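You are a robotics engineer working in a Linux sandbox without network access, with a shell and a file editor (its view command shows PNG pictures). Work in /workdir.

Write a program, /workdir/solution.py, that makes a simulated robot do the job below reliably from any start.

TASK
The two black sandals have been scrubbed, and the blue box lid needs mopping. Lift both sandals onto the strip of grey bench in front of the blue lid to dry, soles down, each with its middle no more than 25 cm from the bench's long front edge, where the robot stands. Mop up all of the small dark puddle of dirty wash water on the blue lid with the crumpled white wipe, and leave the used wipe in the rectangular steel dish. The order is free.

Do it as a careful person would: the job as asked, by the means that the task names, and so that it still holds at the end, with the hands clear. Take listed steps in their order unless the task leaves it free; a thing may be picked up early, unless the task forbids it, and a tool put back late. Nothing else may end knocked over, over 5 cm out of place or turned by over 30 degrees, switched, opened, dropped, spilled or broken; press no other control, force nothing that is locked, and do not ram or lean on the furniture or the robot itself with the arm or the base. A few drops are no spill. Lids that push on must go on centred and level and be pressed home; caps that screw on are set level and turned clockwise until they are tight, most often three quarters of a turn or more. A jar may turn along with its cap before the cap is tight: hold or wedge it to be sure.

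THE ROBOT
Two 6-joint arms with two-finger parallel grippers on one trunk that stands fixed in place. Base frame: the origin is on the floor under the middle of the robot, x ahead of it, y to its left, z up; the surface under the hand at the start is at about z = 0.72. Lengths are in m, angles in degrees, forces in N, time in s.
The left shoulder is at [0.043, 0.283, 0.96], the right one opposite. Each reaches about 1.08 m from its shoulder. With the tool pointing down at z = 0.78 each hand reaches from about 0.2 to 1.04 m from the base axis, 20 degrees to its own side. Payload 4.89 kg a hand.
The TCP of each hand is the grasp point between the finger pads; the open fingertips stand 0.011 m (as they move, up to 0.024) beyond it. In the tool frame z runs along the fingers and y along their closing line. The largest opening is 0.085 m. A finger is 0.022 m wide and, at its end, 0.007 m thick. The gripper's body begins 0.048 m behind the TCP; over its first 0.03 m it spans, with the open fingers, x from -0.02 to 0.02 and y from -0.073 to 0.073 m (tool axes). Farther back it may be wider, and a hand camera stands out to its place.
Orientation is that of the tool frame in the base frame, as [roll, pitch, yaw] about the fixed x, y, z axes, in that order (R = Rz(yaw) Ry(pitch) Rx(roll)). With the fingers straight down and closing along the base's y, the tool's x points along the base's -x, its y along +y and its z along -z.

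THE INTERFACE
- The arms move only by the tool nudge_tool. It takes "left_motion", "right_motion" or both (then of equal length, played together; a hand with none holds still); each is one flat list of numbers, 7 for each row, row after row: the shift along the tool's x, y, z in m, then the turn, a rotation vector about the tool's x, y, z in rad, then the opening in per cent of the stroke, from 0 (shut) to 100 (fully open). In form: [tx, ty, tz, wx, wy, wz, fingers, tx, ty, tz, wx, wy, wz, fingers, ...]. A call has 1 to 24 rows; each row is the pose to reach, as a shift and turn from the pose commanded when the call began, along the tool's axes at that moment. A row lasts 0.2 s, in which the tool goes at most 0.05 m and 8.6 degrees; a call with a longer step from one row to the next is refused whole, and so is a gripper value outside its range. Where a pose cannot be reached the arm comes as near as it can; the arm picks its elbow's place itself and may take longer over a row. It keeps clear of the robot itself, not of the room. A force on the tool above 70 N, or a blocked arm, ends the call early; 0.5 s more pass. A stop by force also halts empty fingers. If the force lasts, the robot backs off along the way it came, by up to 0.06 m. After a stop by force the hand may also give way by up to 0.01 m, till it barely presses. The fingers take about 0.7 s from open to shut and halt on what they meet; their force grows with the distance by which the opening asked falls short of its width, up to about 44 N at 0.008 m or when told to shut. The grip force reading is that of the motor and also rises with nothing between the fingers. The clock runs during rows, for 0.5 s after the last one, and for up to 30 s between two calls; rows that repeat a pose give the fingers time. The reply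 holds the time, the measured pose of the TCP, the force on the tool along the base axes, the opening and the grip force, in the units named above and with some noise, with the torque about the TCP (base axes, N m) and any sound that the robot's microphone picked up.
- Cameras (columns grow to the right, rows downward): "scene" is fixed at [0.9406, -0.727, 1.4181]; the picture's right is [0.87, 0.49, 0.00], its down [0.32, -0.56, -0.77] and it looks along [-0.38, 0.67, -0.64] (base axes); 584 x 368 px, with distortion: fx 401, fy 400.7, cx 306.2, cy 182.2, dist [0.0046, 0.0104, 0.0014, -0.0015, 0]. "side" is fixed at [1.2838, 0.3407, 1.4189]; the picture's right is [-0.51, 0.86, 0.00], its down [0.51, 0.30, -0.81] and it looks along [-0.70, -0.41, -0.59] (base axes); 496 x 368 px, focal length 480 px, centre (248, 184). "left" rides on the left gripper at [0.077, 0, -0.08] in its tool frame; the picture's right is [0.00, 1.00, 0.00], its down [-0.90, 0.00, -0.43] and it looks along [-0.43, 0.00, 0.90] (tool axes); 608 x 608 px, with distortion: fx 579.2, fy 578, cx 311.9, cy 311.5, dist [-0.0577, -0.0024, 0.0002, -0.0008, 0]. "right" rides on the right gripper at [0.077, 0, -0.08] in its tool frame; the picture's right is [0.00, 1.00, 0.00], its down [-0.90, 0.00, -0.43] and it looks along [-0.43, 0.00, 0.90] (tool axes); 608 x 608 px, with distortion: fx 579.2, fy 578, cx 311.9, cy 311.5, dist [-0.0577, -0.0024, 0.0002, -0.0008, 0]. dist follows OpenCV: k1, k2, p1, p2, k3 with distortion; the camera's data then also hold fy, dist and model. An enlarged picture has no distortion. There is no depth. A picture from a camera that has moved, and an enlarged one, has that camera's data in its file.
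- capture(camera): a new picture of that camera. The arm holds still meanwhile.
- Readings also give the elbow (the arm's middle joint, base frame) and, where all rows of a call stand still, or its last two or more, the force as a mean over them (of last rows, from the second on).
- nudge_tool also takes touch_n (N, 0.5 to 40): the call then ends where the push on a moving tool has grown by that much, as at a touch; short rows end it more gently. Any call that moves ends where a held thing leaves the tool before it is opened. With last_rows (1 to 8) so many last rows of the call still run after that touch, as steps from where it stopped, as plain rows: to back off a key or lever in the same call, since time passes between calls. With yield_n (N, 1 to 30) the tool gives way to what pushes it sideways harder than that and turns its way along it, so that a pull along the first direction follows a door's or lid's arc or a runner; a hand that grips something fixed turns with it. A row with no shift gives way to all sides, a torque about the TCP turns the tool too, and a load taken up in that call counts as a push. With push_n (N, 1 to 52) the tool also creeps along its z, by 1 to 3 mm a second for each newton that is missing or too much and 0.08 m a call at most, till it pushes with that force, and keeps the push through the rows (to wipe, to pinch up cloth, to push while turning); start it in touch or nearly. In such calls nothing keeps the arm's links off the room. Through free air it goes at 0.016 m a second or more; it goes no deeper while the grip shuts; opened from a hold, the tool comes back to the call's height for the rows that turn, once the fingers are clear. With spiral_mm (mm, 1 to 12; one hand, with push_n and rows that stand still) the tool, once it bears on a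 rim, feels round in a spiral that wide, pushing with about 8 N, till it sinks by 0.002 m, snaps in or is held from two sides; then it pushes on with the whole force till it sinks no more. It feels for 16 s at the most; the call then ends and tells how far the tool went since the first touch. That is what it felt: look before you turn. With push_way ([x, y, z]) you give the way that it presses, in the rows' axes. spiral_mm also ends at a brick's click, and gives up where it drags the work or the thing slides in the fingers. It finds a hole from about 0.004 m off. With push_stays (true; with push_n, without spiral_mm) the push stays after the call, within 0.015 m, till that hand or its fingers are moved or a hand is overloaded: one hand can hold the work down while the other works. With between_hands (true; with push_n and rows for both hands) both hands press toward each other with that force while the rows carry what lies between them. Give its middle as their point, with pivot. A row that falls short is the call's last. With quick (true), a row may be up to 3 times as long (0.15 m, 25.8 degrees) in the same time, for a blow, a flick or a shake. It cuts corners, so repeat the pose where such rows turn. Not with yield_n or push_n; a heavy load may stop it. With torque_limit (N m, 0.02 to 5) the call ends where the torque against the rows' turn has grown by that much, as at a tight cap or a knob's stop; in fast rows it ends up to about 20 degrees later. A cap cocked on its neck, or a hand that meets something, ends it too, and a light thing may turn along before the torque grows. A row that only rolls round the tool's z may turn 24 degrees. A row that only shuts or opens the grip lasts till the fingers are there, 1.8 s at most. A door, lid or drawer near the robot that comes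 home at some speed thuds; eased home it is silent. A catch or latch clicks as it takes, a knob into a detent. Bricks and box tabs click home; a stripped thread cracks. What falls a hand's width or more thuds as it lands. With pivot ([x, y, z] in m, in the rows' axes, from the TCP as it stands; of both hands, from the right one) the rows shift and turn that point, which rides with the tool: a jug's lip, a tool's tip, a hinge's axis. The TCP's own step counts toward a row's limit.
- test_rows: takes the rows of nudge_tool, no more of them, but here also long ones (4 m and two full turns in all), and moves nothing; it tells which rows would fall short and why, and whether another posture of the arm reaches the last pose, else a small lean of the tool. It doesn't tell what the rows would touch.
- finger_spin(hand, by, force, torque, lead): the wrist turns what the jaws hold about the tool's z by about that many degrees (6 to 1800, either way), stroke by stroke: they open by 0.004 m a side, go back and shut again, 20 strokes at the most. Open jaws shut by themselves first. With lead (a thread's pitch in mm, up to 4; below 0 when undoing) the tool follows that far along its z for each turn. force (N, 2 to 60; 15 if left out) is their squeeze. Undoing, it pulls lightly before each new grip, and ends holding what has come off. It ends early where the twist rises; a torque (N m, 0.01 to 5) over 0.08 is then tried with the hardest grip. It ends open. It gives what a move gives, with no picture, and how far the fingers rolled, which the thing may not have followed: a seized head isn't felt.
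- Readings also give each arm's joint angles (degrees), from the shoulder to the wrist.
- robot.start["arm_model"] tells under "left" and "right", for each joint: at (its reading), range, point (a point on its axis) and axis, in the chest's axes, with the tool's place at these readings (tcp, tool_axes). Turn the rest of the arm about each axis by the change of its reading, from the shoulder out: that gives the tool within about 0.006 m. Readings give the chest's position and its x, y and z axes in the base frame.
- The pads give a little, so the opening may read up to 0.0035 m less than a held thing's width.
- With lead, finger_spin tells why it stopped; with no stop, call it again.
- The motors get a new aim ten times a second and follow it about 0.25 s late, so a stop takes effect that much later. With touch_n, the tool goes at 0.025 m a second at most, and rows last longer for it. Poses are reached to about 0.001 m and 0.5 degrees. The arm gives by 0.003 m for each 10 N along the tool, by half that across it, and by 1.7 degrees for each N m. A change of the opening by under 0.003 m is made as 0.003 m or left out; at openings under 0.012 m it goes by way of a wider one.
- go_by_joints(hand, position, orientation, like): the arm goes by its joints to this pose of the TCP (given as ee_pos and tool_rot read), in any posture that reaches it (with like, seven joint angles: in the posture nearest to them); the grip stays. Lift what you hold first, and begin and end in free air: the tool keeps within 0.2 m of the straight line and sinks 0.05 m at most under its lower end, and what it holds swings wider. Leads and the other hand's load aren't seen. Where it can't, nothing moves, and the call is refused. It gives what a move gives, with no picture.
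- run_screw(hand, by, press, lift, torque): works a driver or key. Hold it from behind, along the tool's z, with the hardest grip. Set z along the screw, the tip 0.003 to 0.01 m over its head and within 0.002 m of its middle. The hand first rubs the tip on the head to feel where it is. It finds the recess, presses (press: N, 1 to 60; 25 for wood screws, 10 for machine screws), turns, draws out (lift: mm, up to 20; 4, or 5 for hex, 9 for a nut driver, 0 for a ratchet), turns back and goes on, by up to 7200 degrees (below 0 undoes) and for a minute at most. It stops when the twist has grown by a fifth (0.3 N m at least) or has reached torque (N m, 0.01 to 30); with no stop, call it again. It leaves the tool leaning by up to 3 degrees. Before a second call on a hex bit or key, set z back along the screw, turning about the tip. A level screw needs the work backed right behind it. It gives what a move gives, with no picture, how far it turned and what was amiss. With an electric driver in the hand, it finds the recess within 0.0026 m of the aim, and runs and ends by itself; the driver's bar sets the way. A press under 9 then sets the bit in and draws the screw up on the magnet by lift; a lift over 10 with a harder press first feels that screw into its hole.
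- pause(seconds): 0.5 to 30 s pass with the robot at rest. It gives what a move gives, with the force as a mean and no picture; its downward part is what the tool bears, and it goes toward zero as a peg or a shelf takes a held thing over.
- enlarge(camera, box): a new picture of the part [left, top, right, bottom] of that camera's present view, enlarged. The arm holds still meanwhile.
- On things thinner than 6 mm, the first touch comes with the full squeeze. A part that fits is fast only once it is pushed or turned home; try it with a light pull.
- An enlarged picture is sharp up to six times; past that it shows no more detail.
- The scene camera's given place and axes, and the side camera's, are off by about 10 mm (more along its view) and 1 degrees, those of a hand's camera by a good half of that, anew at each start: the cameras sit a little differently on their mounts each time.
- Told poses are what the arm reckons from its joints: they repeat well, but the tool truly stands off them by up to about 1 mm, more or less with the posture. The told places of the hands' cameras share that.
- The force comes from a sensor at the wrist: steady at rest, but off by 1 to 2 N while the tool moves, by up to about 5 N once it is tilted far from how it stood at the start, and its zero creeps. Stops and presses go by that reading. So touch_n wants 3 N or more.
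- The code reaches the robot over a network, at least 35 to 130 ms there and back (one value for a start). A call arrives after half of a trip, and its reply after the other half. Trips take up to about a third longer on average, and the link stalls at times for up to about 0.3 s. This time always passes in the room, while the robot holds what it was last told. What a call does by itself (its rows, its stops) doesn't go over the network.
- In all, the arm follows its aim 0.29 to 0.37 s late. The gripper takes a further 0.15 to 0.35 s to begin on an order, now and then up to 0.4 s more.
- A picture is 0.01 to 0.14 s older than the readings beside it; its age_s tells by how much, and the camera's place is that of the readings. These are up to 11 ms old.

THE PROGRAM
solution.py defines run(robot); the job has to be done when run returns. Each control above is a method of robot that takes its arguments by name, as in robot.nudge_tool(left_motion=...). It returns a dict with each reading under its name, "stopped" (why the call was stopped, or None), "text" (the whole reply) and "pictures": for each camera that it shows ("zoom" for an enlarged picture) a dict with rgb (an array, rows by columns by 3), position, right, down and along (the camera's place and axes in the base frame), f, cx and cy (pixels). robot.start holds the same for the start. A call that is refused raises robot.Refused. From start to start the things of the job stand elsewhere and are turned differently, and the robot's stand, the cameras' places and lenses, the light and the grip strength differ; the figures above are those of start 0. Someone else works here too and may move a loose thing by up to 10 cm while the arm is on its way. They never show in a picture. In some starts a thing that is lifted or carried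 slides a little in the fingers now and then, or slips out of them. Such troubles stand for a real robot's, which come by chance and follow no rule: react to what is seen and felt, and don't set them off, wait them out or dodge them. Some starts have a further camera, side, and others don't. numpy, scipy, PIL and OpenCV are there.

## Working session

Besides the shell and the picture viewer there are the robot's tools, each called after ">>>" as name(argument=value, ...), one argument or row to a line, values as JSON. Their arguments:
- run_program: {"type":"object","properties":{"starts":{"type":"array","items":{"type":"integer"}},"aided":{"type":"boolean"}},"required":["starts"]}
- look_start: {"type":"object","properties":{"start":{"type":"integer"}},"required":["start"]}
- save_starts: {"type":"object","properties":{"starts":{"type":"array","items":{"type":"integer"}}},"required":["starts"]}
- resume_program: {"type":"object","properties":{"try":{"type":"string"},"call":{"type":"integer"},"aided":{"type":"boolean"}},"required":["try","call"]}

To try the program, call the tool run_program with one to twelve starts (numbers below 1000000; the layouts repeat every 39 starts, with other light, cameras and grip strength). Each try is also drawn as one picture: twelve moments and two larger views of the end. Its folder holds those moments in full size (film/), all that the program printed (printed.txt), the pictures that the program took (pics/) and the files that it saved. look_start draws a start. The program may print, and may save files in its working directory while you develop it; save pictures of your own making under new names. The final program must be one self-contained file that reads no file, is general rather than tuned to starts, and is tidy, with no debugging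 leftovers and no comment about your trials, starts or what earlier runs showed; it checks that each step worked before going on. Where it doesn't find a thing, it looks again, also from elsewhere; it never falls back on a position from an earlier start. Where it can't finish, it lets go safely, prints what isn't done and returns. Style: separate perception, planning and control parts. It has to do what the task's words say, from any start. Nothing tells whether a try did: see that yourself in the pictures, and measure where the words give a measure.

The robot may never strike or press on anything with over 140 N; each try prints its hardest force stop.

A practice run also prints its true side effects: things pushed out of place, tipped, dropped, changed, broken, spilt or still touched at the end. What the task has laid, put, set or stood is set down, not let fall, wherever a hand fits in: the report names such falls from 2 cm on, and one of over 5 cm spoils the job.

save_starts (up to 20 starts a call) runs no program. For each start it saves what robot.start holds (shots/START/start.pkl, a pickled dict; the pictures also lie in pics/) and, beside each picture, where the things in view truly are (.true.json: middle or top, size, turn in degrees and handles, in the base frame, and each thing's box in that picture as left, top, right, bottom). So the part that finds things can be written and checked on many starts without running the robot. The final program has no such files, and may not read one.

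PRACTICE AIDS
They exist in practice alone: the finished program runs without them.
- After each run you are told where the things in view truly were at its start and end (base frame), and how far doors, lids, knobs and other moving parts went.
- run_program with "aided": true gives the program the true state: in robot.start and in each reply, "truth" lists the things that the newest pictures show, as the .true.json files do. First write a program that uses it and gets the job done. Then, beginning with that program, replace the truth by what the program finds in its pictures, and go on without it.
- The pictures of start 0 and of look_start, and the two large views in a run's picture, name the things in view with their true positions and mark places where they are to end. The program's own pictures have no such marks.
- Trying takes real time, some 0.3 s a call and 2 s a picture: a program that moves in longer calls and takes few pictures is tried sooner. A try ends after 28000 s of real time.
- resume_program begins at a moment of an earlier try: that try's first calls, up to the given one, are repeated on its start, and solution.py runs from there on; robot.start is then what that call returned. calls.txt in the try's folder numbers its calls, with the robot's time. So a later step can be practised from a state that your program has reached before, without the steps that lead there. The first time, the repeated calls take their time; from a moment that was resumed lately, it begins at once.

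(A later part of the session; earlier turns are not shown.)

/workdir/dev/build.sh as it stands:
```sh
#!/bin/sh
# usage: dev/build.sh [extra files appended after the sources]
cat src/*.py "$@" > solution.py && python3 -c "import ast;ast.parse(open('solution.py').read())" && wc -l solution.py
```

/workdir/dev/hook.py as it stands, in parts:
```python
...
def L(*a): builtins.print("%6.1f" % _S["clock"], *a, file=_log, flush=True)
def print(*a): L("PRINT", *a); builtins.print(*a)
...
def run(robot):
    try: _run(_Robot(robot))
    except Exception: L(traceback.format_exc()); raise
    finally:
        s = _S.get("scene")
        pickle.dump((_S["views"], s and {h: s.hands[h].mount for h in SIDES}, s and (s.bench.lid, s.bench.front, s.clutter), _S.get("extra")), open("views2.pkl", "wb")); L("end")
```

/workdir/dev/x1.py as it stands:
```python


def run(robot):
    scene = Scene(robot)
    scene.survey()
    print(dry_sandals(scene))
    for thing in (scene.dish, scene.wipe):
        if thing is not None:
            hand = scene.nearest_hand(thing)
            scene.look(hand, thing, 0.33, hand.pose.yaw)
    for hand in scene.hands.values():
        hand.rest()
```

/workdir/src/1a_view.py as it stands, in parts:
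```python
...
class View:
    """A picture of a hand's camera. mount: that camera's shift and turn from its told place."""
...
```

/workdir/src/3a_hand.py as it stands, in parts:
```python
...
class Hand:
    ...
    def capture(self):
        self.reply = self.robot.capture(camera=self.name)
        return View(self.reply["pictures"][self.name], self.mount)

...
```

>>> run_program(
  starts=[0,2,3,17,25,9],
  aided=true,
)

```text
start 0: the program crashed; ended at 6 s after 3 calls; force stops 0; side effects: none; picture: runs/019_start0/film.png
truly, at the start (base frame, m): black right sandal middle [0.716, 0.209, 0.76], turned 136.0 degrees; bench front top [0.378, 0.12, 0.72], turned -90.0 degrees; black left sandal middle [0.901, -0.095, 0.76], turned 173.0 degrees; white wipe middle [0.759, -0.385, 0.731], its own corners [[0.755, -0.305, 0.727], [0.687, -0.45, 0.722], [0.801, -0.483, 0.72], [0.78, -0.311, 0.725]], 61% lying open; steel dish for used swabs middle [0.364, -0.24, 0.729], turned 131.0 degrees; steel pump dish middle [0.93, 0.192, 0.815], slid to -0.0 (shut 0.0, open 0.006); steel pump collar middle [0.93, 0.192, 0.768], turned -81.0 degrees; pale blue toothbrush middle [0.72, 0.4, 0.727], turned 0.0 degrees; cotton swab middle [0.868, 0.339, 0.747], turned -74.0 degrees; cotton swab middle [0.867, 0.334, 0.741], turned -66.0 degrees; cotton swab middle [0.865, 0.345, 0.743], turned -99.0 degrees; cotton swab middle [0.87, 0.344, 0.743], turned -99.0 degrees; cotton swab middle [0.871, 0.336, 0.741], turned -66.0 degrees; cotton swab middle [0.871, 0.33, 0.735], turned -51.0 degrees; cotton swab middle [0.876, 0.347, 0.746], turned -99.0 degrees; cotton swab middle [0.875, 0.34, 0.741], turned -66.0 degrees
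truly, at the end (base frame, m): black right sandal middle [0.716, 0.209, 0.76], turned 136.0 degrees; bench front top [0.378, 0.12, 0.72], turned -90.0 degrees; black left sandal middle [0.901, -0.095, 0.76], turned 173.0 degrees; white wipe middle [0.759, -0.385, 0.731], its own corners [[0.755, -0.305, 0.727], [0.687, -0.45, 0.722], [0.801, -0.483, 0.72], [0.78, -0.311, 0.725]], 61% lying open; steel dish for used swabs middle [0.364, -0.24, 0.729], turned 131.0 degrees; cream brush cup middle [0.61, -0.62, 0.768], turned -90.0 degrees; yellow hand brush middle [0.44, 0.5, 0.732], turned -90.0 degrees
truly, parts that move: steel pump dish slides from 0 (shut) to 6 (open) mm: -0 at the start, -0 to -0 on the way, -0 at the end
Traceback (most recent call last):
  File "solution.py", line 1136, in run
    try: _run(_Robot(robot))
         ~~~~^^^^^^^^^^^^^^^
  File "solution.py", line 1075, in run
    scene.survey()
    ~~~~~~~~~~~~^^
  File "solution.py", line 889, in survey
    views += [self.look(hand, target, 0.55, swing - hand.arm.side * 120 * (target[0] > 0.7))
              ~~~~~~~~~^^^^^^^^^^^^^^^^^^^^^^^^^^^^^^^^^^^^^^^^^^^^^^^^^^^^^^^^^^^^^^^^^^^^^
  File "solution.py", line 879, in look
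    hand.fly(hand.arm.view_pose(np.asarray(target), distance, yaw))
    ~~~~~~~~^^^^^^^^^^^^^^^^^^^^^^^^^^^^^^^^^^^^^^^^^^^^^^^^^^^^^^^
  File "solution.py", line 828, in fly
    rises = [self.arm.drawn_in(pose.at_height(height)) for pose in (self.pose, goal)
                                                                    ^^^^^^^^^
  File "solution.py", line 794, in pose
    _, y, z = self.axes.T
              ^^^^^^^^^
  File "solution.py", line 790, in axes
    return Rotation.from_euler("xyz", self.reading("tool_rot"), degrees=True).as_matrix()
                                      ~~~~~~~~~~~~^^^^^^^^^^^^
  File "solution.py", line 782, in reading
    return np.asarray(self.reply[f"{self.name}_{what}"])
                      ~~~~~~~~~~^^^^^^^^^^^^^^^^^^^^^^^
KeyError: 'left_tool_rot'

start 2: the program crashed; ended at 5 s after 3 calls; force stops 0; side effects: none; picture: runs/019_start2/film.png
truly, at the start (base frame, m): black right sandal middle [0.766, 0.309, 0.76], turned 136.0 degrees; bench front top [0.428, 0.22, 0.72], turned -90.0 degrees; black left sandal middle [0.948, 0.029, 0.76], turned -162.0 degrees; white wipe middle [0.809, -0.285, 0.731], its own corners [[0.805, -0.205, 0.727], [0.737, -0.35, 0.722], [0.851, -0.383, 0.72], [0.83, -0.211, 0.725]], 61% lying open; steel dish for used swabs middle [0.559, -0.404, 0.729], turned -22.0 degrees; cream brush cup middle [0.66, -0.52, 0.768], turned -90.0 degrees; yellow hand brush middle [0.49, 0.6, 0.732], turned -90.0 degrees
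truly, at the end (base frame, m): black right sandal middle [0.766, 0.309, 0.76], turned 136.0 degrees; bench front top [0.428, 0.22, 0.72], turned -90.0 degrees; black left sandal middle [0.948, 0.029, 0.76], turned -162.0 degrees; white wipe middle [0.809, -0.285, 0.731], its own corners [[0.805, -0.205, 0.727], [0.737, -0.35, 0.722], [0.851, -0.383, 0.72], [0.83, -0.211, 0.725]], 61% lying open; steel dish for used swabs middle [0.559, -0.404, 0.729], turned -22.0 degrees; cream brush cup middle [0.66, -0.52, 0.768], turned -90.0 degrees
Traceback (most recent call last):
  File "solution.py", line 1136, in run
    try: _run(_Robot(robot))
         ~~~~^^^^^^^^^^^^^^^
  File "solution.py", line 1075, in run
    scene.survey()
    ~~~~~~~~~~~~^^
  File "solution.py", line 889, in survey
    views += [self.look(hand, target, 0.55, swing - hand.arm.side * 120 * (target[0] > 0.7))
              ~~~~~~~~~^^^^^^^^^^^^^^^^^^^^^^^^^^^^^^^^^^^^^^^^^^^^^^^^^^^^^^^^^^^^^^^^^^^^^
  File "solution.py", line 879, in look
    hand.fly(hand.arm.view_pose(np.asarray(target), distance, yaw))
    ~~~~~~~~^^^^^^^^^^^^^^^^^^^^^^^^^^^^^^^^^^^^^^^^^^^^^^^^^^^^^^^
  File "solution.py", line 828, in fly
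    rises = [self.arm.drawn_in(pose.at_height(height)) for pose in (self.pose, goal)
                                                                    ^^^^^^^^^
  File "solution.py", line 794, in pose
    _, y, z = self.axes.T
              ^^^^^^^^^
  File "solution.py", line 790, in axes
    return Rotation.from_euler("xyz", self.reading("tool_rot"), degrees=True).as_matrix()
                                      ~~~~~~~~~~~~^^^^^^^^^^^^
  File "solution.py", line 782, in reading
    return np.asarray(self.reply[f"{self.name}_{what}"])
                      ~~~~~~~~~~^^^^^^^^^^^^^^^^^^^^^^^
KeyError: 'left_tool_rot'

start 3: the program crashed; ended at 5 s after 3 calls; force stops 0; side effects: none; picture: runs/019_start3/film.png
truly, at the start (base frame, m): black right sandal middle [0.766, 0.309, 0.76], turned 136.0 degrees; bench front top [0.428, 0.22, 0.72], turned -90.0 degrees; black left sandal middle [0.98, -0.052, 0.76], turned 128.0 degrees; white wipe middle [0.809, -0.285, 0.731], its own corners [[0.805, -0.205, 0.727], [0.737, -0.35, 0.722], [0.851, -0.383, 0.72], [0.83, -0.211, 0.725]], 61% lying open; steel dish for used swabs middle [0.515, -0.15, 0.729], turned -150.0 degrees; pale blue toothbrush middle [0.77, 0.5, 0.727], turned 0.0 degrees; yellow hand brush middle [0.49, 0.6, 0.732], turned -90.0 degrees; cotton swab middle [0.918, 0.439, 0.747], turned -74.0 degrees; cotton swab middle [0.915, 0.445, 0.743], turned -99.0 degrees; cotton swab middle [0.917, 0.434, 0.741], turned -66.0 degrees; cotton swab middle [0.92, 0.444, 0.743], turned -99.0 degrees; cotton swab middle [0.921, 0.436, 0.741], turned -66.0 degrees; cotton swab middle [0.917, 0.449, 0.738], turned -112.0 degrees; cotton swab middle [0.926, 0.447, 0.746], turned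 -99.0 degrees; cotton swab middle [0.921, 0.43, 0.735], turned -51.0 degrees; cotton swab middle [0.925, 0.44, 0.741], turned -66.0 degrees
truly, at the end (base frame, m): black right sandal middle [0.766, 0.309, 0.76], turned 136.0 degrees; bench front top [0.428, 0.22, 0.72], turned -90.0 degrees; black left sandal middle [0.98, -0.052, 0.76], turned 128.0 degrees; white wipe middle [0.809, -0.285, 0.731], its own corners [[0.805, -0.205, 0.727], [0.737, -0.35, 0.722], [0.851, -0.383, 0.72], [0.83, -0.211, 0.725]], 61% lying open; steel dish for used swabs middle [0.515, -0.15, 0.729], turned -150.0 degrees; cream brush cup middle [0.66, -0.52, 0.768], turned -90.0 degrees
Traceback (most recent call last):
  File "solution.py", line 1136, in run
    try: _run(_Robot(robot))
         ~~~~^^^^^^^^^^^^^^^
  File "solution.py", line 1075, in run
    scene.survey()
    ~~~~~~~~~~~~^^
  File "solution.py", line 889, in survey
    views += [self.look(hand, target, 0.55, swing - hand.arm.side * 120 * (target[0] > 0.7))
              ~~~~~~~~~^^^^^^^^^^^^^^^^^^^^^^^^^^^^^^^^^^^^^^^^^^^^^^^^^^^^^^^^^^^^^^^^^^^^^
  File "solution.py", line 879, in look
    hand.fly(hand.arm.view_pose(np.asarray(target), distance, yaw))
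    ~~~~~~~~^^^^^^^^^^^^^^^^^^^^^^^^^^^^^^^^^^^^^^^^^^^^^^^^^^^^^^^
  File "solution.py", line 828, in fly
    rises = [self.arm.drawn_in(pose.at_height(height)) for pose in (self.pose, goal)
                                                                    ^^^^^^^^^
  File "solution.py", line 794, in pose
    _, y, z = self.axes.T
              ^^^^^^^^^
  File "solution.py", line 790, in axes
    return Rotation.from_euler("xyz", self.reading("tool_rot"), degrees=True).as_matrix()
                                      ~~~~~~~~~~~~^^^^^^^^^^^^
  File "solution.py", line 782, in reading
    return np.asarray(self.reply[f"{self.name}_{what}"])
                      ~~~~~~~~~~^^^^^^^^^^^^^^^^^^^^^^^
KeyError: 'left_tool_rot'

start 17: the program crashed; ended at 4 s after 3 calls; force stops 0; side effects: none; picture: runs/019_start17/film.png
truly, at the start (base frame, m): black right sandal middle [0.731, 0.323, 0.76], turned -92.0 degrees; bench front top [0.378, 0.22, 0.72], turned -90.0 degrees; black left sandal middle [0.913, -0.038, 0.76], turned 119.0 degrees; white wipe middle [0.759, -0.285, 0.731], its own corners [[0.755, -0.205, 0.727], [0.687, -0.35, 0.722], [0.801, -0.383, 0.72], [0.78, -0.211, 0.725]], 61% lying open; steel dish for used swabs middle [0.507, -0.263, 0.729], turned -48.0 degrees; cream brush cup middle [0.61, -0.52, 0.768], turned -90.0 degrees; steel pump dish middle [0.93, 0.292, 0.815], slid to -0.0 (shut 0.0, open 0.006); pale blue toothbrush middle [0.72, 0.5, 0.727], turned 0.0 degrees; steel pump collar middle [0.93, 0.292, 0.768], turned -81.0 degrees
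truly, at the end (base frame, m): black right sandal middle [0.731, 0.323, 0.76], turned -92.0 degrees; bench front top [0.378, 0.22, 0.72], turned -90.0 degrees; black left sandal middle [0.913, -0.038, 0.76], turned 119.0 degrees; white wipe middle [0.759, -0.285, 0.731], its own corners [[0.755, -0.205, 0.727], [0.687, -0.35, 0.722], [0.801, -0.383, 0.72], [0.78, -0.211, 0.725]], 61% lying open; steel dish for used swabs middle [0.507, -0.263, 0.729], turned -48.0 degrees; cream brush cup middle [0.61, -0.52, 0.768], turned -90.0 degrees
truly, parts that move: steel pump dish slides from 0 (shut) to 6 (open) mm: -0 at the start, -0 to -0 on the way, -0 at the end
Traceback (most recent call last):
  File "solution.py", line 1136, in run
    try: _run(_Robot(robot))
         ~~~~^^^^^^^^^^^^^^^
  File "solution.py", line 1075, in run
    scene.survey()
    ~~~~~~~~~~~~^^
  File "solution.py", line 889, in survey
    views += [self.look(hand, target, 0.55, swing - hand.arm.side * 120 * (target[0] > 0.7))
              ~~~~~~~~~^^^^^^^^^^^^^^^^^^^^^^^^^^^^^^^^^^^^^^^^^^^^^^^^^^^^^^^^^^^^^^^^^^^^^
  File "solution.py", line 879, in look
    hand.fly(hand.arm.view_pose(np.asarray(target), distance, yaw))
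    ~~~~~~~~^^^^^^^^^^^^^^^^^^^^^^^^^^^^^^^^^^^^^^^^^^^^^^^^^^^^^^^
  File "solution.py", line 828, in fly
    rises = [self.arm.drawn_in(pose.at_height(height)) for pose in (self.pose, goal)
                                                                    ^^^^^^^^^
  File "solution.py", line 794, in pose
    _, y, z = self.axes.T
              ^^^^^^^^^
  File "solution.py", line 790, in axes
    return Rotation.from_euler("xyz", self.reading("tool_rot"), degrees=True).as_matrix()
                                      ~~~~~~~~~~~~^^^^^^^^^^^^
  File "solution.py", line 782, in reading
    return np.asarray(self.reply[f"{self.name}_{what}"])
                      ~~~~~~~~~~^^^^^^^^^^^^^^^^^^^^^^^
KeyError: 'left_tool_rot'

start 25: the program crashed; ended at 5 s after 3 calls; force stops 0; side effects: none; picture: runs/019_start25/film.png
truly, at the start (base frame, m): black right sandal middle [0.716, 0.259, 0.76], turned 136.0 degrees; bench front top [0.378, 0.17, 0.72], turned -90.0 degrees; black left sandal middle [0.948, -0.074, 0.76], turned 90.0 degrees; white wipe middle [0.759, -0.335, 0.731], its own corners [[0.755, -0.255, 0.727], [0.687, -0.4, 0.722], [0.801, -0.433, 0.72], [0.78, -0.261, 0.725]], 61% lying open; steel dish for used swabs middle [0.444, -0.293, 0.729], turned 150.0 degrees; pale blue toothbrush middle [0.72, 0.45, 0.727], turned 0.0 degrees; cotton swab middle [0.868, 0.389, 0.747], turned -74.0 degrees; cotton swab middle [0.865, 0.395, 0.743], turned -99.0 degrees; cotton swab middle [0.87, 0.394, 0.743], turned -99.0 degrees; cotton swab middle [0.867, 0.384, 0.741], turned -66.0 degrees; cotton swab middle [0.876, 0.397, 0.746], turned -99.0 degrees; cotton swab middle [0.871, 0.386, 0.741], turned -66.0 degrees; cotton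 swab middle [0.867, 0.399, 0.738], turned -112.0 degrees; cotton swab middle [0.881, 0.398, 0.746], turned -99.0 degrees; cotton swab middle [0.875, 0.39, 0.741], turned -66.0 degrees; cotton swab middle [0.887, 0.396, 0.749], turned -68.0 degrees
truly, at the end (base frame, m): black right sandal middle [0.716, 0.259, 0.76], turned 136.0 degrees; bench front top [0.378, 0.17, 0.72], turned -90.0 degrees; black left sandal middle [0.948, -0.074, 0.76], turned 90.0 degrees; white wipe middle [0.759, -0.335, 0.731], its own corners [[0.755, -0.255, 0.727], [0.687, -0.4, 0.722], [0.801, -0.433, 0.72], [0.78, -0.261, 0.725]], 61% lying open; steel dish for used swabs middle [0.444, -0.293, 0.729], turned 150.0 degrees; cream brush cup middle [0.61, -0.57, 0.768], turned -90.0 degrees; yellow hand brush middle [0.44, 0.55, 0.732], turned -90.0 degrees
Traceback (most recent call last):
  File "solution.py", line 1136, in run
    try: _run(_Robot(robot))
         ~~~~^^^^^^^^^^^^^^^
  File "solution.py", line 1075, in run
    scene.survey()
    ~~~~~~~~~~~~^^
  File "solution.py", line 889, in survey
    views += [self.look(hand, target, 0.55, swing - hand.arm.side * 120 * (target[0] > 0.7))
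              ~~~~~~~~~^^^^^^^^^^^^^^^^^^^^^^^^^^^^^^^^^^^^^^^^^^^^^^^^^^^^^^^^^^^^^^^^^^^^^
  File "solution.py", line 879, in look
    hand.fly(hand.arm.view_pose(np.asarray(target), distance, yaw))
    ~~~~~~~~^^^^^^^^^^^^^^^^^^^^^^^^^^^^^^^^^^^^^^^^^^^^^^^^^^^^^^^
  File "solution.py", line 828, in fly
    rises = [self.arm.drawn_in(pose.at_height(height)) for pose in (self.pose, goal)
                                                                    ^^^^^^^^^
  File "solution.py", line 794, in pose
    _, y, z = self.axes.T
              ^^^^^^^^^
  File "solution.py", line 790, in axes
    return Rotation.from_euler("xyz", self.reading("tool_rot"), degrees=True).as_matrix()
                                      ~~~~~~~~~~~~^^^^^^^^^^^^
  File "solution.py", line 782, in reading
    return np.asarray(self.reply[f"{self.name}_{what}"])
                      ~~~~~~~~~~^^^^^^^^^^^^^^^^^^^^^^^
KeyError: 'left_tool_rot'

start 9: the program crashed; ended at 4 s after 3 calls; force stops 0; side effects: none; picture: runs/019_start9/film.png
truly, at the start (base frame, m): black right sandal middle [0.716, 0.209, 0.76], turned 136.0 degrees; bench front top [0.378, 0.12, 0.72], turned -90.0 degrees; black left sandal middle [0.96, -0.142, 0.76], turned -43.0 degrees; white wipe middle [0.759, -0.385, 0.731], its own corners [[0.755, -0.305, 0.727], [0.687, -0.45, 0.722], [0.801, -0.483, 0.72], [0.78, -0.311, 0.725]], 61% lying open; steel dish for used swabs middle [0.504, -0.277, 0.729], turned 48.0 degrees; pale blue toothbrush middle [0.72, 0.4, 0.727], turned 0.0 degrees
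truly, at the end (base frame, m): black right sandal middle [0.716, 0.209, 0.76], turned 136.0 degrees; bench front top [0.378, 0.12, 0.72], turned -90.0 degrees; black left sandal middle [0.96, -0.142, 0.76], turned -43.0 degrees; white wipe middle [0.759, -0.385, 0.731], its own corners [[0.755, -0.305, 0.727], [0.687, -0.45, 0.722], [0.801, -0.483, 0.72], [0.78, -0.311, 0.725]], 61% lying open; steel dish for used swabs middle [0.504, -0.277, 0.729], turned 48.0 degrees; cream brush cup middle [0.61, -0.62, 0.768], turned -90.0 degrees; yellow hand brush middle [0.44, 0.5, 0.732], turned -90.0 degrees
Traceback (most recent call last):
  File "solution.py", line 1136, in run
    try: _run(_Robot(robot))
         ~~~~^^^^^^^^^^^^^^^
  File "solution.py", line 1075, in run
    scene.survey()
    ~~~~~~~~~~~~^^
  File "solution.py", line 889, in survey
    views += [self.look(hand, target, 0.55, swing - hand.arm.side * 120 * (target[0] > 0.7))
              ~~~~~~~~~^^^^^^^^^^^^^^^^^^^^^^^^^^^^^^^^^^^^^^^^^^^^^^^^^^^^^^^^^^^^^^^^^^^^^
  File "solution.py", line 879, in look
    hand.fly(hand.arm.view_pose(np.asarray(target), distance, yaw))
    ~~~~~~~~^^^^^^^^^^^^^^^^^^^^^^^^^^^^^^^^^^^^^^^^^^^^^^^^^^^^^^^
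  File "solution.py", line 828, in fly
    rises = [self.arm.drawn_in(pose.at_height(height)) for pose in (self.pose, goal)
                                                                    ^^^^^^^^^
  File "solution.py", line 794, in pose
    _, y, z = self.axes.T
              ^^^^^^^^^
  File "solution.py", line 790, in axes
    return Rotation.from_euler("xyz", self.reading("tool_rot"), degrees=True).as_matrix()
                                      ~~~~~~~~~~~~^^^^^^^^^^^^
  File "solution.py", line 782, in reading
    return np.asarray(self.reply[f"{self.name}_{what}"])
                      ~~~~~~~~~~^^^^^^^^^^^^^^^^^^^^^^^
KeyError: 'left_tool_rot'
```

```bash
cd /workdir && python3 - <<'E'
p='src/3a_hand.py';s=open(p).read()
s=s.replace('''        self.reply = self.robot.capture(camera=self.name)
        return View(self.reply["pictures"][self.name], self.mount)''','''        return View(self.robot.capture(camera=self.name)["pictures"][self.name], self.mount)''')
open(p,'w').write(s)
p='dev/hook.py';s=open(p).read()
s=s.replace("L(traceback.format_exc()); raise","L(traceback.format_exc()); builtins.print('CRASH', traceback.format_exc()[-200:])")
open(p,'w').write(s)
E
dev/build.sh dev/x1.py dev/hook.py
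```

```text
1139 solution.py
```

>>> run_program(
  starts=[3],
  aided=true,
)

```text
start 3: the program ran to its end; ended at 345 s after 148 calls; force stops 0; side effects: sandal right was dropped, not set down; black right sandal was let fall 5 cm into its place; picture: runs/020_start3/film.png
truly, at the start (base frame, m): black right sandal middle [0.766, 0.309, 0.76], turned 136.0 degrees; bench front top [0.428, 0.22, 0.72], turned -90.0 degrees; black left sandal middle [0.98, -0.052, 0.76], turned 128.0 degrees; white wipe middle [0.809, -0.285, 0.731], its own corners [[0.805, -0.205, 0.727], [0.737, -0.35, 0.722], [0.851, -0.383, 0.72], [0.83, -0.211, 0.725]], 61% lying open; steel dish for used swabs middle [0.515, -0.15, 0.729], turned -150.0 degrees; pale blue toothbrush middle [0.77, 0.5, 0.727], turned 0.0 degrees; yellow hand brush middle [0.49, 0.6, 0.732], turned -90.0 degrees; cotton swab middle [0.918, 0.439, 0.747], turned -74.0 degrees; cotton swab middle [0.915, 0.445, 0.743], turned -99.0 degrees; cotton swab middle [0.917, 0.434, 0.741], turned -66.0 degrees; cotton swab middle [0.92, 0.444, 0.743], turned -99.0 degrees; cotton swab middle [0.921, 0.436, 0.741], turned -66.0 degrees; cotton swab middle [0.917, 0.449, 0.738], turned -112.0 degrees; cotton swab middle [0.926, 0.447, 0.746], turned -99.0 degrees; cotton swab middle [0.921, 0.43, 0.735], turned -51.0 degrees; cotton swab middle [0.925, 0.44, 0.741], turned -66.0 degrees
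truly, at the end (base frame, m): black right sandal middle [0.508, 0.249, 0.76], turned 162.0 degrees; bench front top [0.428, 0.22, 0.72], turned -90.0 degrees; black left sandal middle [0.98, -0.052, 0.76], turned 128.0 degrees; white wipe middle [0.809, -0.285, 0.731], its own corners [[0.805, -0.205, 0.727], [0.737, -0.35, 0.722], [0.851, -0.383, 0.72], [0.83, -0.211, 0.725]], 61% lying open; steel dish for used swabs middle [0.515, -0.15, 0.729], turned -150.0 degrees; yellow hand brush middle [0.49, 0.6, 0.732], turned -90.0 degrees; yellow tape roll middle [0.43, 0.75, 0.735], turned -90.0 degrees; cream brush cup middle [0.66, -0.52, 0.768], turned -90.0 degrees
truly, parts that move: steel pump dish slides from 0 (shut) to 6 (open) mm: -0 at the start, -0 to -0 on the way, -0 at the end
Trying again: the fingers did not get round the strap.
Trying again: the sandal is no longer where it was seen.
Trying again: the sandal is no longer where it was seen.
Trying again: the sandal is no longer where it was seen.
Trying again: the sandal is no longer where it was seen.
Trying again: the sandal is no longer where it was seen.
Trying again: the sandal is no longer where it was seen.
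False
```

```bash
cd /workdir; cat runs/020_start3/log.txt | cut -c1-260
```

```text
  50.0 fit_mount [ 0.0049 -0.001   0.0066  0.0042  0.0006 -0.0192]  cpu 0.2
  75.4 fit_mount [-0.0018  0.0063 -0.0042  0.0081 -0.0026  0.0065]  cpu 0.2
  75.4 things [0.288 0.148 0.   ] [0.7346 0.1295] ['ERR [0.8 1.3] dyaw -1.1 tilt 0 z 0.76', 'ERR [-0.6  1. ] dyaw -0.1 tilt 0 z 0.76'] dish ERR [-5.4 -9.7] dyaw 1.5 tilt 0 z 0.729 wipe [ 0.806  -0.3056 85.0195] ERR [ -3.  -20.6] dyaw 85.0 tilt None z 0.731
  89.3 inspect_sandal [  0.7656   0.3092 135.6006   1.    ] ERR [-0.4  0.2] dyaw -0.4 tilt 0 z 0.76 cpu 0.7
  89.3 plan_goal [  0.458   0.252 150.      1.   ]  cpu 0.0
  89.3 plan_route [[  0.7656   0.3092 135.6006   1.    ] [  0.5518   0.4322 150.       1.    ] [  0.458    0.252  150.       1.    ]]  cpu 0.0
  97.8 confirm_sandal [  0.7658   0.3097 135.3185   1.    ] ERR [-0.2  0.7] dyaw -0.7 tilt 0 z 0.76 cpu 0.1
 101.2    #52 left [0.7918, 0.2885, 0.7706] F [1.2, 0.9, 15.0] w 0.0855 0.4 {'touch_n': 35} 
 102.5    #53 left [0.7916, 0.2882, 0.7695] F [0.1, 0.2, 10.8] w 0.0722 23.9  
 103.8    #54 left [0.7898, 0.2876, 0.7887] F [0.3, 0.0, -1.3] w 0.0681 25.4  
 106.7    #55 left [0.5803, 0.4164, 0.7931] F [1.4, 0.6, -1.2] w 0.0681 25.7  
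 109.3    #56 left [0.4886, 0.2367, 0.7953] F [0.7, 1.2, -0.3] w 0.0681 25.6  
 111.2    #57 left [0.489, 0.2365, 0.7701] F [-2.9, 0.9, 14.2] w 0.0688 27.7 {'touch_n': 20} 
 114.2    #58 left [0.4889, 0.2365, 0.7704] F [0.2, 0.0, 0.3] w 0.0855 0.4  
 115.8    #59 left [0.4911, 0.2354, 0.7574] F [1.2, 0.3, -0.1] w 0.0855 0.1 {'touch_n': 35} stopped in row 5 (left hand): the force on the tool changed by as much as was asked; the commanded pose now li
 117.4 lift_sandal [  0.459    0.2515 149.8979   1.    ]  cpu 0.2
 119.1 inspect_sandal [  0.5443   0.2201 149.2702   1.    ] ERR [-0.7  0.1] dyaw 0.3 tilt 0 z 0.76 cpu 1.1
 121.4 inspect_sandal [  0.5446   0.2201 149.3708   1.    ] ERR [-0.4  0.1] dyaw 0.4 tilt 0 z 0.76 cpu 1.2
 121.4 plan_goal [  0.458   0.252 150.      1.   ]  cpu 0.0
 121.4 plan_route [[  0.5446   0.2201 149.3708   1.    ] [  0.4753   0.2456 149.6854   1.    ] [  0.458    0.252  150.       1.    ]]  cpu 0.0
 124.7 confirm_sandal [  0.5444   0.2204 149.0101   1.    ] ERR [-0.6  0.4] dyaw 0.0 tilt 0 z 0.76 cpu 0.1
 128.2    #68 left [0.5743, 0.2053, 0.7783] F [0.7, 0.6, -0.5] w 0.0855 0.4 {'touch_n': 35} stopped in row 4 (left hand): the force on the tool changed by as much as was asked; the commanded pose now li
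 129.3 PRINT Trying again: the fingers did not get round the strap.
 131.2 inspect_sandal [  0.5441   0.2173 149.3893   1.    ] ERR [0.1 0.3] dyaw 0.4 tilt 0 z 0.76 cpu 1.0
 131.2 plan_goal [  0.458   0.252 150.      1.   ]  cpu 0.0
 131.2 plan_route [[  0.5441   0.2173 149.3893   1.    ] [  0.4752   0.2451 150.       1.    ] [  0.458    0.252  150.       1.    ]]  cpu 0.0
 134.3 confirm_sandal [  0.5437   0.2174 149.032    1.    ] ERR [-0.3  0.4] dyaw 0.0 tilt 0 z 0.76 cpu 0.1
 137.7    #75 left [0.5735, 0.2016, 0.7779] F [0.4, -0.3, -1.3] w 0.0855 0.4 {'touch_n': 35} stopped in row 5 (left hand): the force on the tool changed by as much as was asked; the commanded pose now li
 139.2    #76 left [0.5732, 0.2017, 0.78] F [-1.8, -0.4, 4.0] w 0.0696 24.6  
 140.4    #77 left [0.5739, 0.2025, 0.7933] F [0.2, 1.0, -1.7] w 0.0673 24.8  
 141.7    #78 left [0.5046, 0.2305, 0.7939] F [1.0, 0.2, -0.6] w 0.0673 25.6  
 142.6    #79 left [0.4878, 0.2371, 0.7941] F [1.7, 0.5, -1.9] w 0.0673 25.0  
 144.2    #80 left [0.4875, 0.2368, 0.7806] F [0.6, -0.2, -0.4] w 0.0673 24.9 {'touch_n': 20} stopped in row 4 (left hand): the force on the tool changed by as much as was asked; the commanded pose now li
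 145.9    #81 left [0.488, 0.2369, 0.781] F [1.1, 1.1, 2.1] w 0.0851 0.2  
 148.5    #82 left [0.4994, 0.2297, 0.7499] F [1.0, 0.3, 1.2] w 0.0855 0.2 {'touch_n': 35} stopped in row 9 (left hand): the force on the tool changed by as much as was asked; the commanded pose now li
 150.0 lift_sandal [  0.4583   0.252  149.8      1.    ]  cpu 0.2
 162.6 inspect_sandal [  0.5694   0.1743 146.2014   1.    ] ERR [-0.6  0.3] dyaw 0.2 tilt 0 z 0.76 cpu 1.9
 166.9 inspect_sandal [  0.5697   0.174  146.217    1.    ] ERR [-0.3  0. ] dyaw 0.2 tilt 0 z 0.76 cpu 1.1
 166.9 plan_goal [  0.458   0.252 150.      1.   ]  cpu 0.0
 166.9 plan_route [[  0.5697   0.174  146.217    1.    ] [  0.4803   0.2364 148.1085   1.    ] [  0.458    0.252  150.       1.    ]]  cpu 0.0
 176.0 confirm_sandal [  0.5696   0.1743 145.8755   1.    ] ERR [-0.4  0.3] dyaw -0.1 tilt 0 z 0.76 cpu 0.1
 179.4    #95 left [0.5993, 0.158, 0.7698] F [1.5, 1.9, 13.9] w 0.0855 0.7 {'touch_n': 35} 
 180.9    #96 left [0.599, 0.1577, 0.7682] F [1.5, 2.3, 11.4] w 0.0718 24.4  
 182.2    #97 left [0.5975, 0.1573, 0.7898] F [0.5, 1.5, -1.8] w 0.0681 25.6  
 183.9    #98 left [0.5098, 0.2209, 0.7944] F [0.7, 0.6, -2.2] w 0.0681 25.8  
 185.0    #99 left [0.4867, 0.2372, 0.7932] F [0.3, 0.3, -1.5] w 0.0681 26.0  
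 186.8    #100 left [0.4873, 0.237, 0.7687] F [-1.7, -0.6, 6.0] w 0.0684 27.4 {'touch_n': 20} 
 188.7    #101 left [0.4872, 0.2371, 0.7688] F [1.0, 0.8, 0.7] w 0.0855 0.1  
 191.1    #102 left [0.5025, 0.2271, 0.7479] F [-0.3, -0.5, 1.8] w 0.0855 0.5 {'touch_n': 35} stopped in row 8 (left hand): the force on the tool changed by as much as was asked; the commanded pose now li
 192.6 lift_sandal [  0.4571   0.2519 150.1005   1.    ]  cpu 0.2
 194.5 inspect_sandal [  0.5068   0.2489 161.9768   1.    ] ERR [-1.2 -0.1] dyaw -0.0 tilt 0 z 0.76 cpu 0.9
 208.5 inspect_sandal [  0.9801  -0.0514 128.0304  -0.9706] ERR [0.1 0.6] dyaw 0.0 tilt 0 z 0.76 cpu 0.5
 208.5 plan_tow ['left', Pose(position=([0.911 , 0.0338, 0.7656]), yaw=np.float64(-24.409485112220423), tilt=10), ([-0.0464,  0.0381, -0.    ])]  cpu 0.8
 220.6 PRINT Trying again: the sandal is no longer where it was seen.
 230.6 inspect_sandal [  0.9801  -0.0515 128.0674  -0.9955] ERR [0.1 0.5] dyaw 0.1 tilt 0 z 0.76 cpu 0.6
 230.6 plan_tow ['left', Pose(position=([0.911 , 0.0337, 0.7656]), yaw=np.float64(-24.415780714440285), tilt=10), ([-0.0464,  0.0381, -0.    ])]  cpu 0.8
 242.1 PRINT Trying again: the sandal is no longer where it was seen.
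 252.2 inspect_sandal [  0.9799  -0.0513 127.9943  -0.9847] ERR [-0.1  0.7] dyaw -0.0 tilt 0 z 0.76 cpu 0.6
 252.2 plan_tow ['left', Pose(position=([0.9109, 0.034 , 0.7656]), yaw=np.float64(-24.40389725988665), tilt=10), ([-0.0464,  0.0381, -0.    ])]  cpu 0.8
 263.6 PRINT Trying again: the sandal is no longer where it was seen.
 273.6 inspect_sandal [  0.9801  -0.0515 128.0219  -0.9528] ERR [0.1 0.5] dyaw 0.0 tilt 0 z 0.76 cpu 0.6
 273.6 plan_tow ['left', Pose(position=([0.911 , 0.0337, 0.7656]), yaw=np.float64(-24.412277458709607), tilt=10), ([-0.0464,  0.0381, -0.    ])]  cpu 0.8
 285.1 PRINT Trying again: the sandal is no longer where it was seen.
 296.0 inspect_sandal [  0.9803  -0.0513 128.0191  -0.9683] ERR [0.3 0.7] dyaw 0.0 tilt 0 z 0.76 cpu 0.6
 296.0 plan_tow ['left', Pose(position=([0.9112, 0.0339, 0.7656]), yaw=np.float64(-24.396555829113733), tilt=10), ([-0.0464,  0.0381, -0.    ])]  cpu 0.8
 307.3 PRINT Trying again: the sandal is no longer where it was seen.
 317.5 inspect_sandal [  0.98    -0.0515 128.0108  -0.9593] ERR [0.  0.5] dyaw 0.0 tilt 0 z 0.76 cpu 0.6
 317.5 plan_tow ['left', Pose(position=([0.911 , 0.0338, 0.7656]), yaw=np.float64(-24.411487548262237), tilt=10), ([-0.0464,  0.0381, -0.    ])]  cpu 0.8
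 329.9 PRINT Trying again: the sandal is no longer where it was seen.
 329.9 PRINT False
 345.2 end
```

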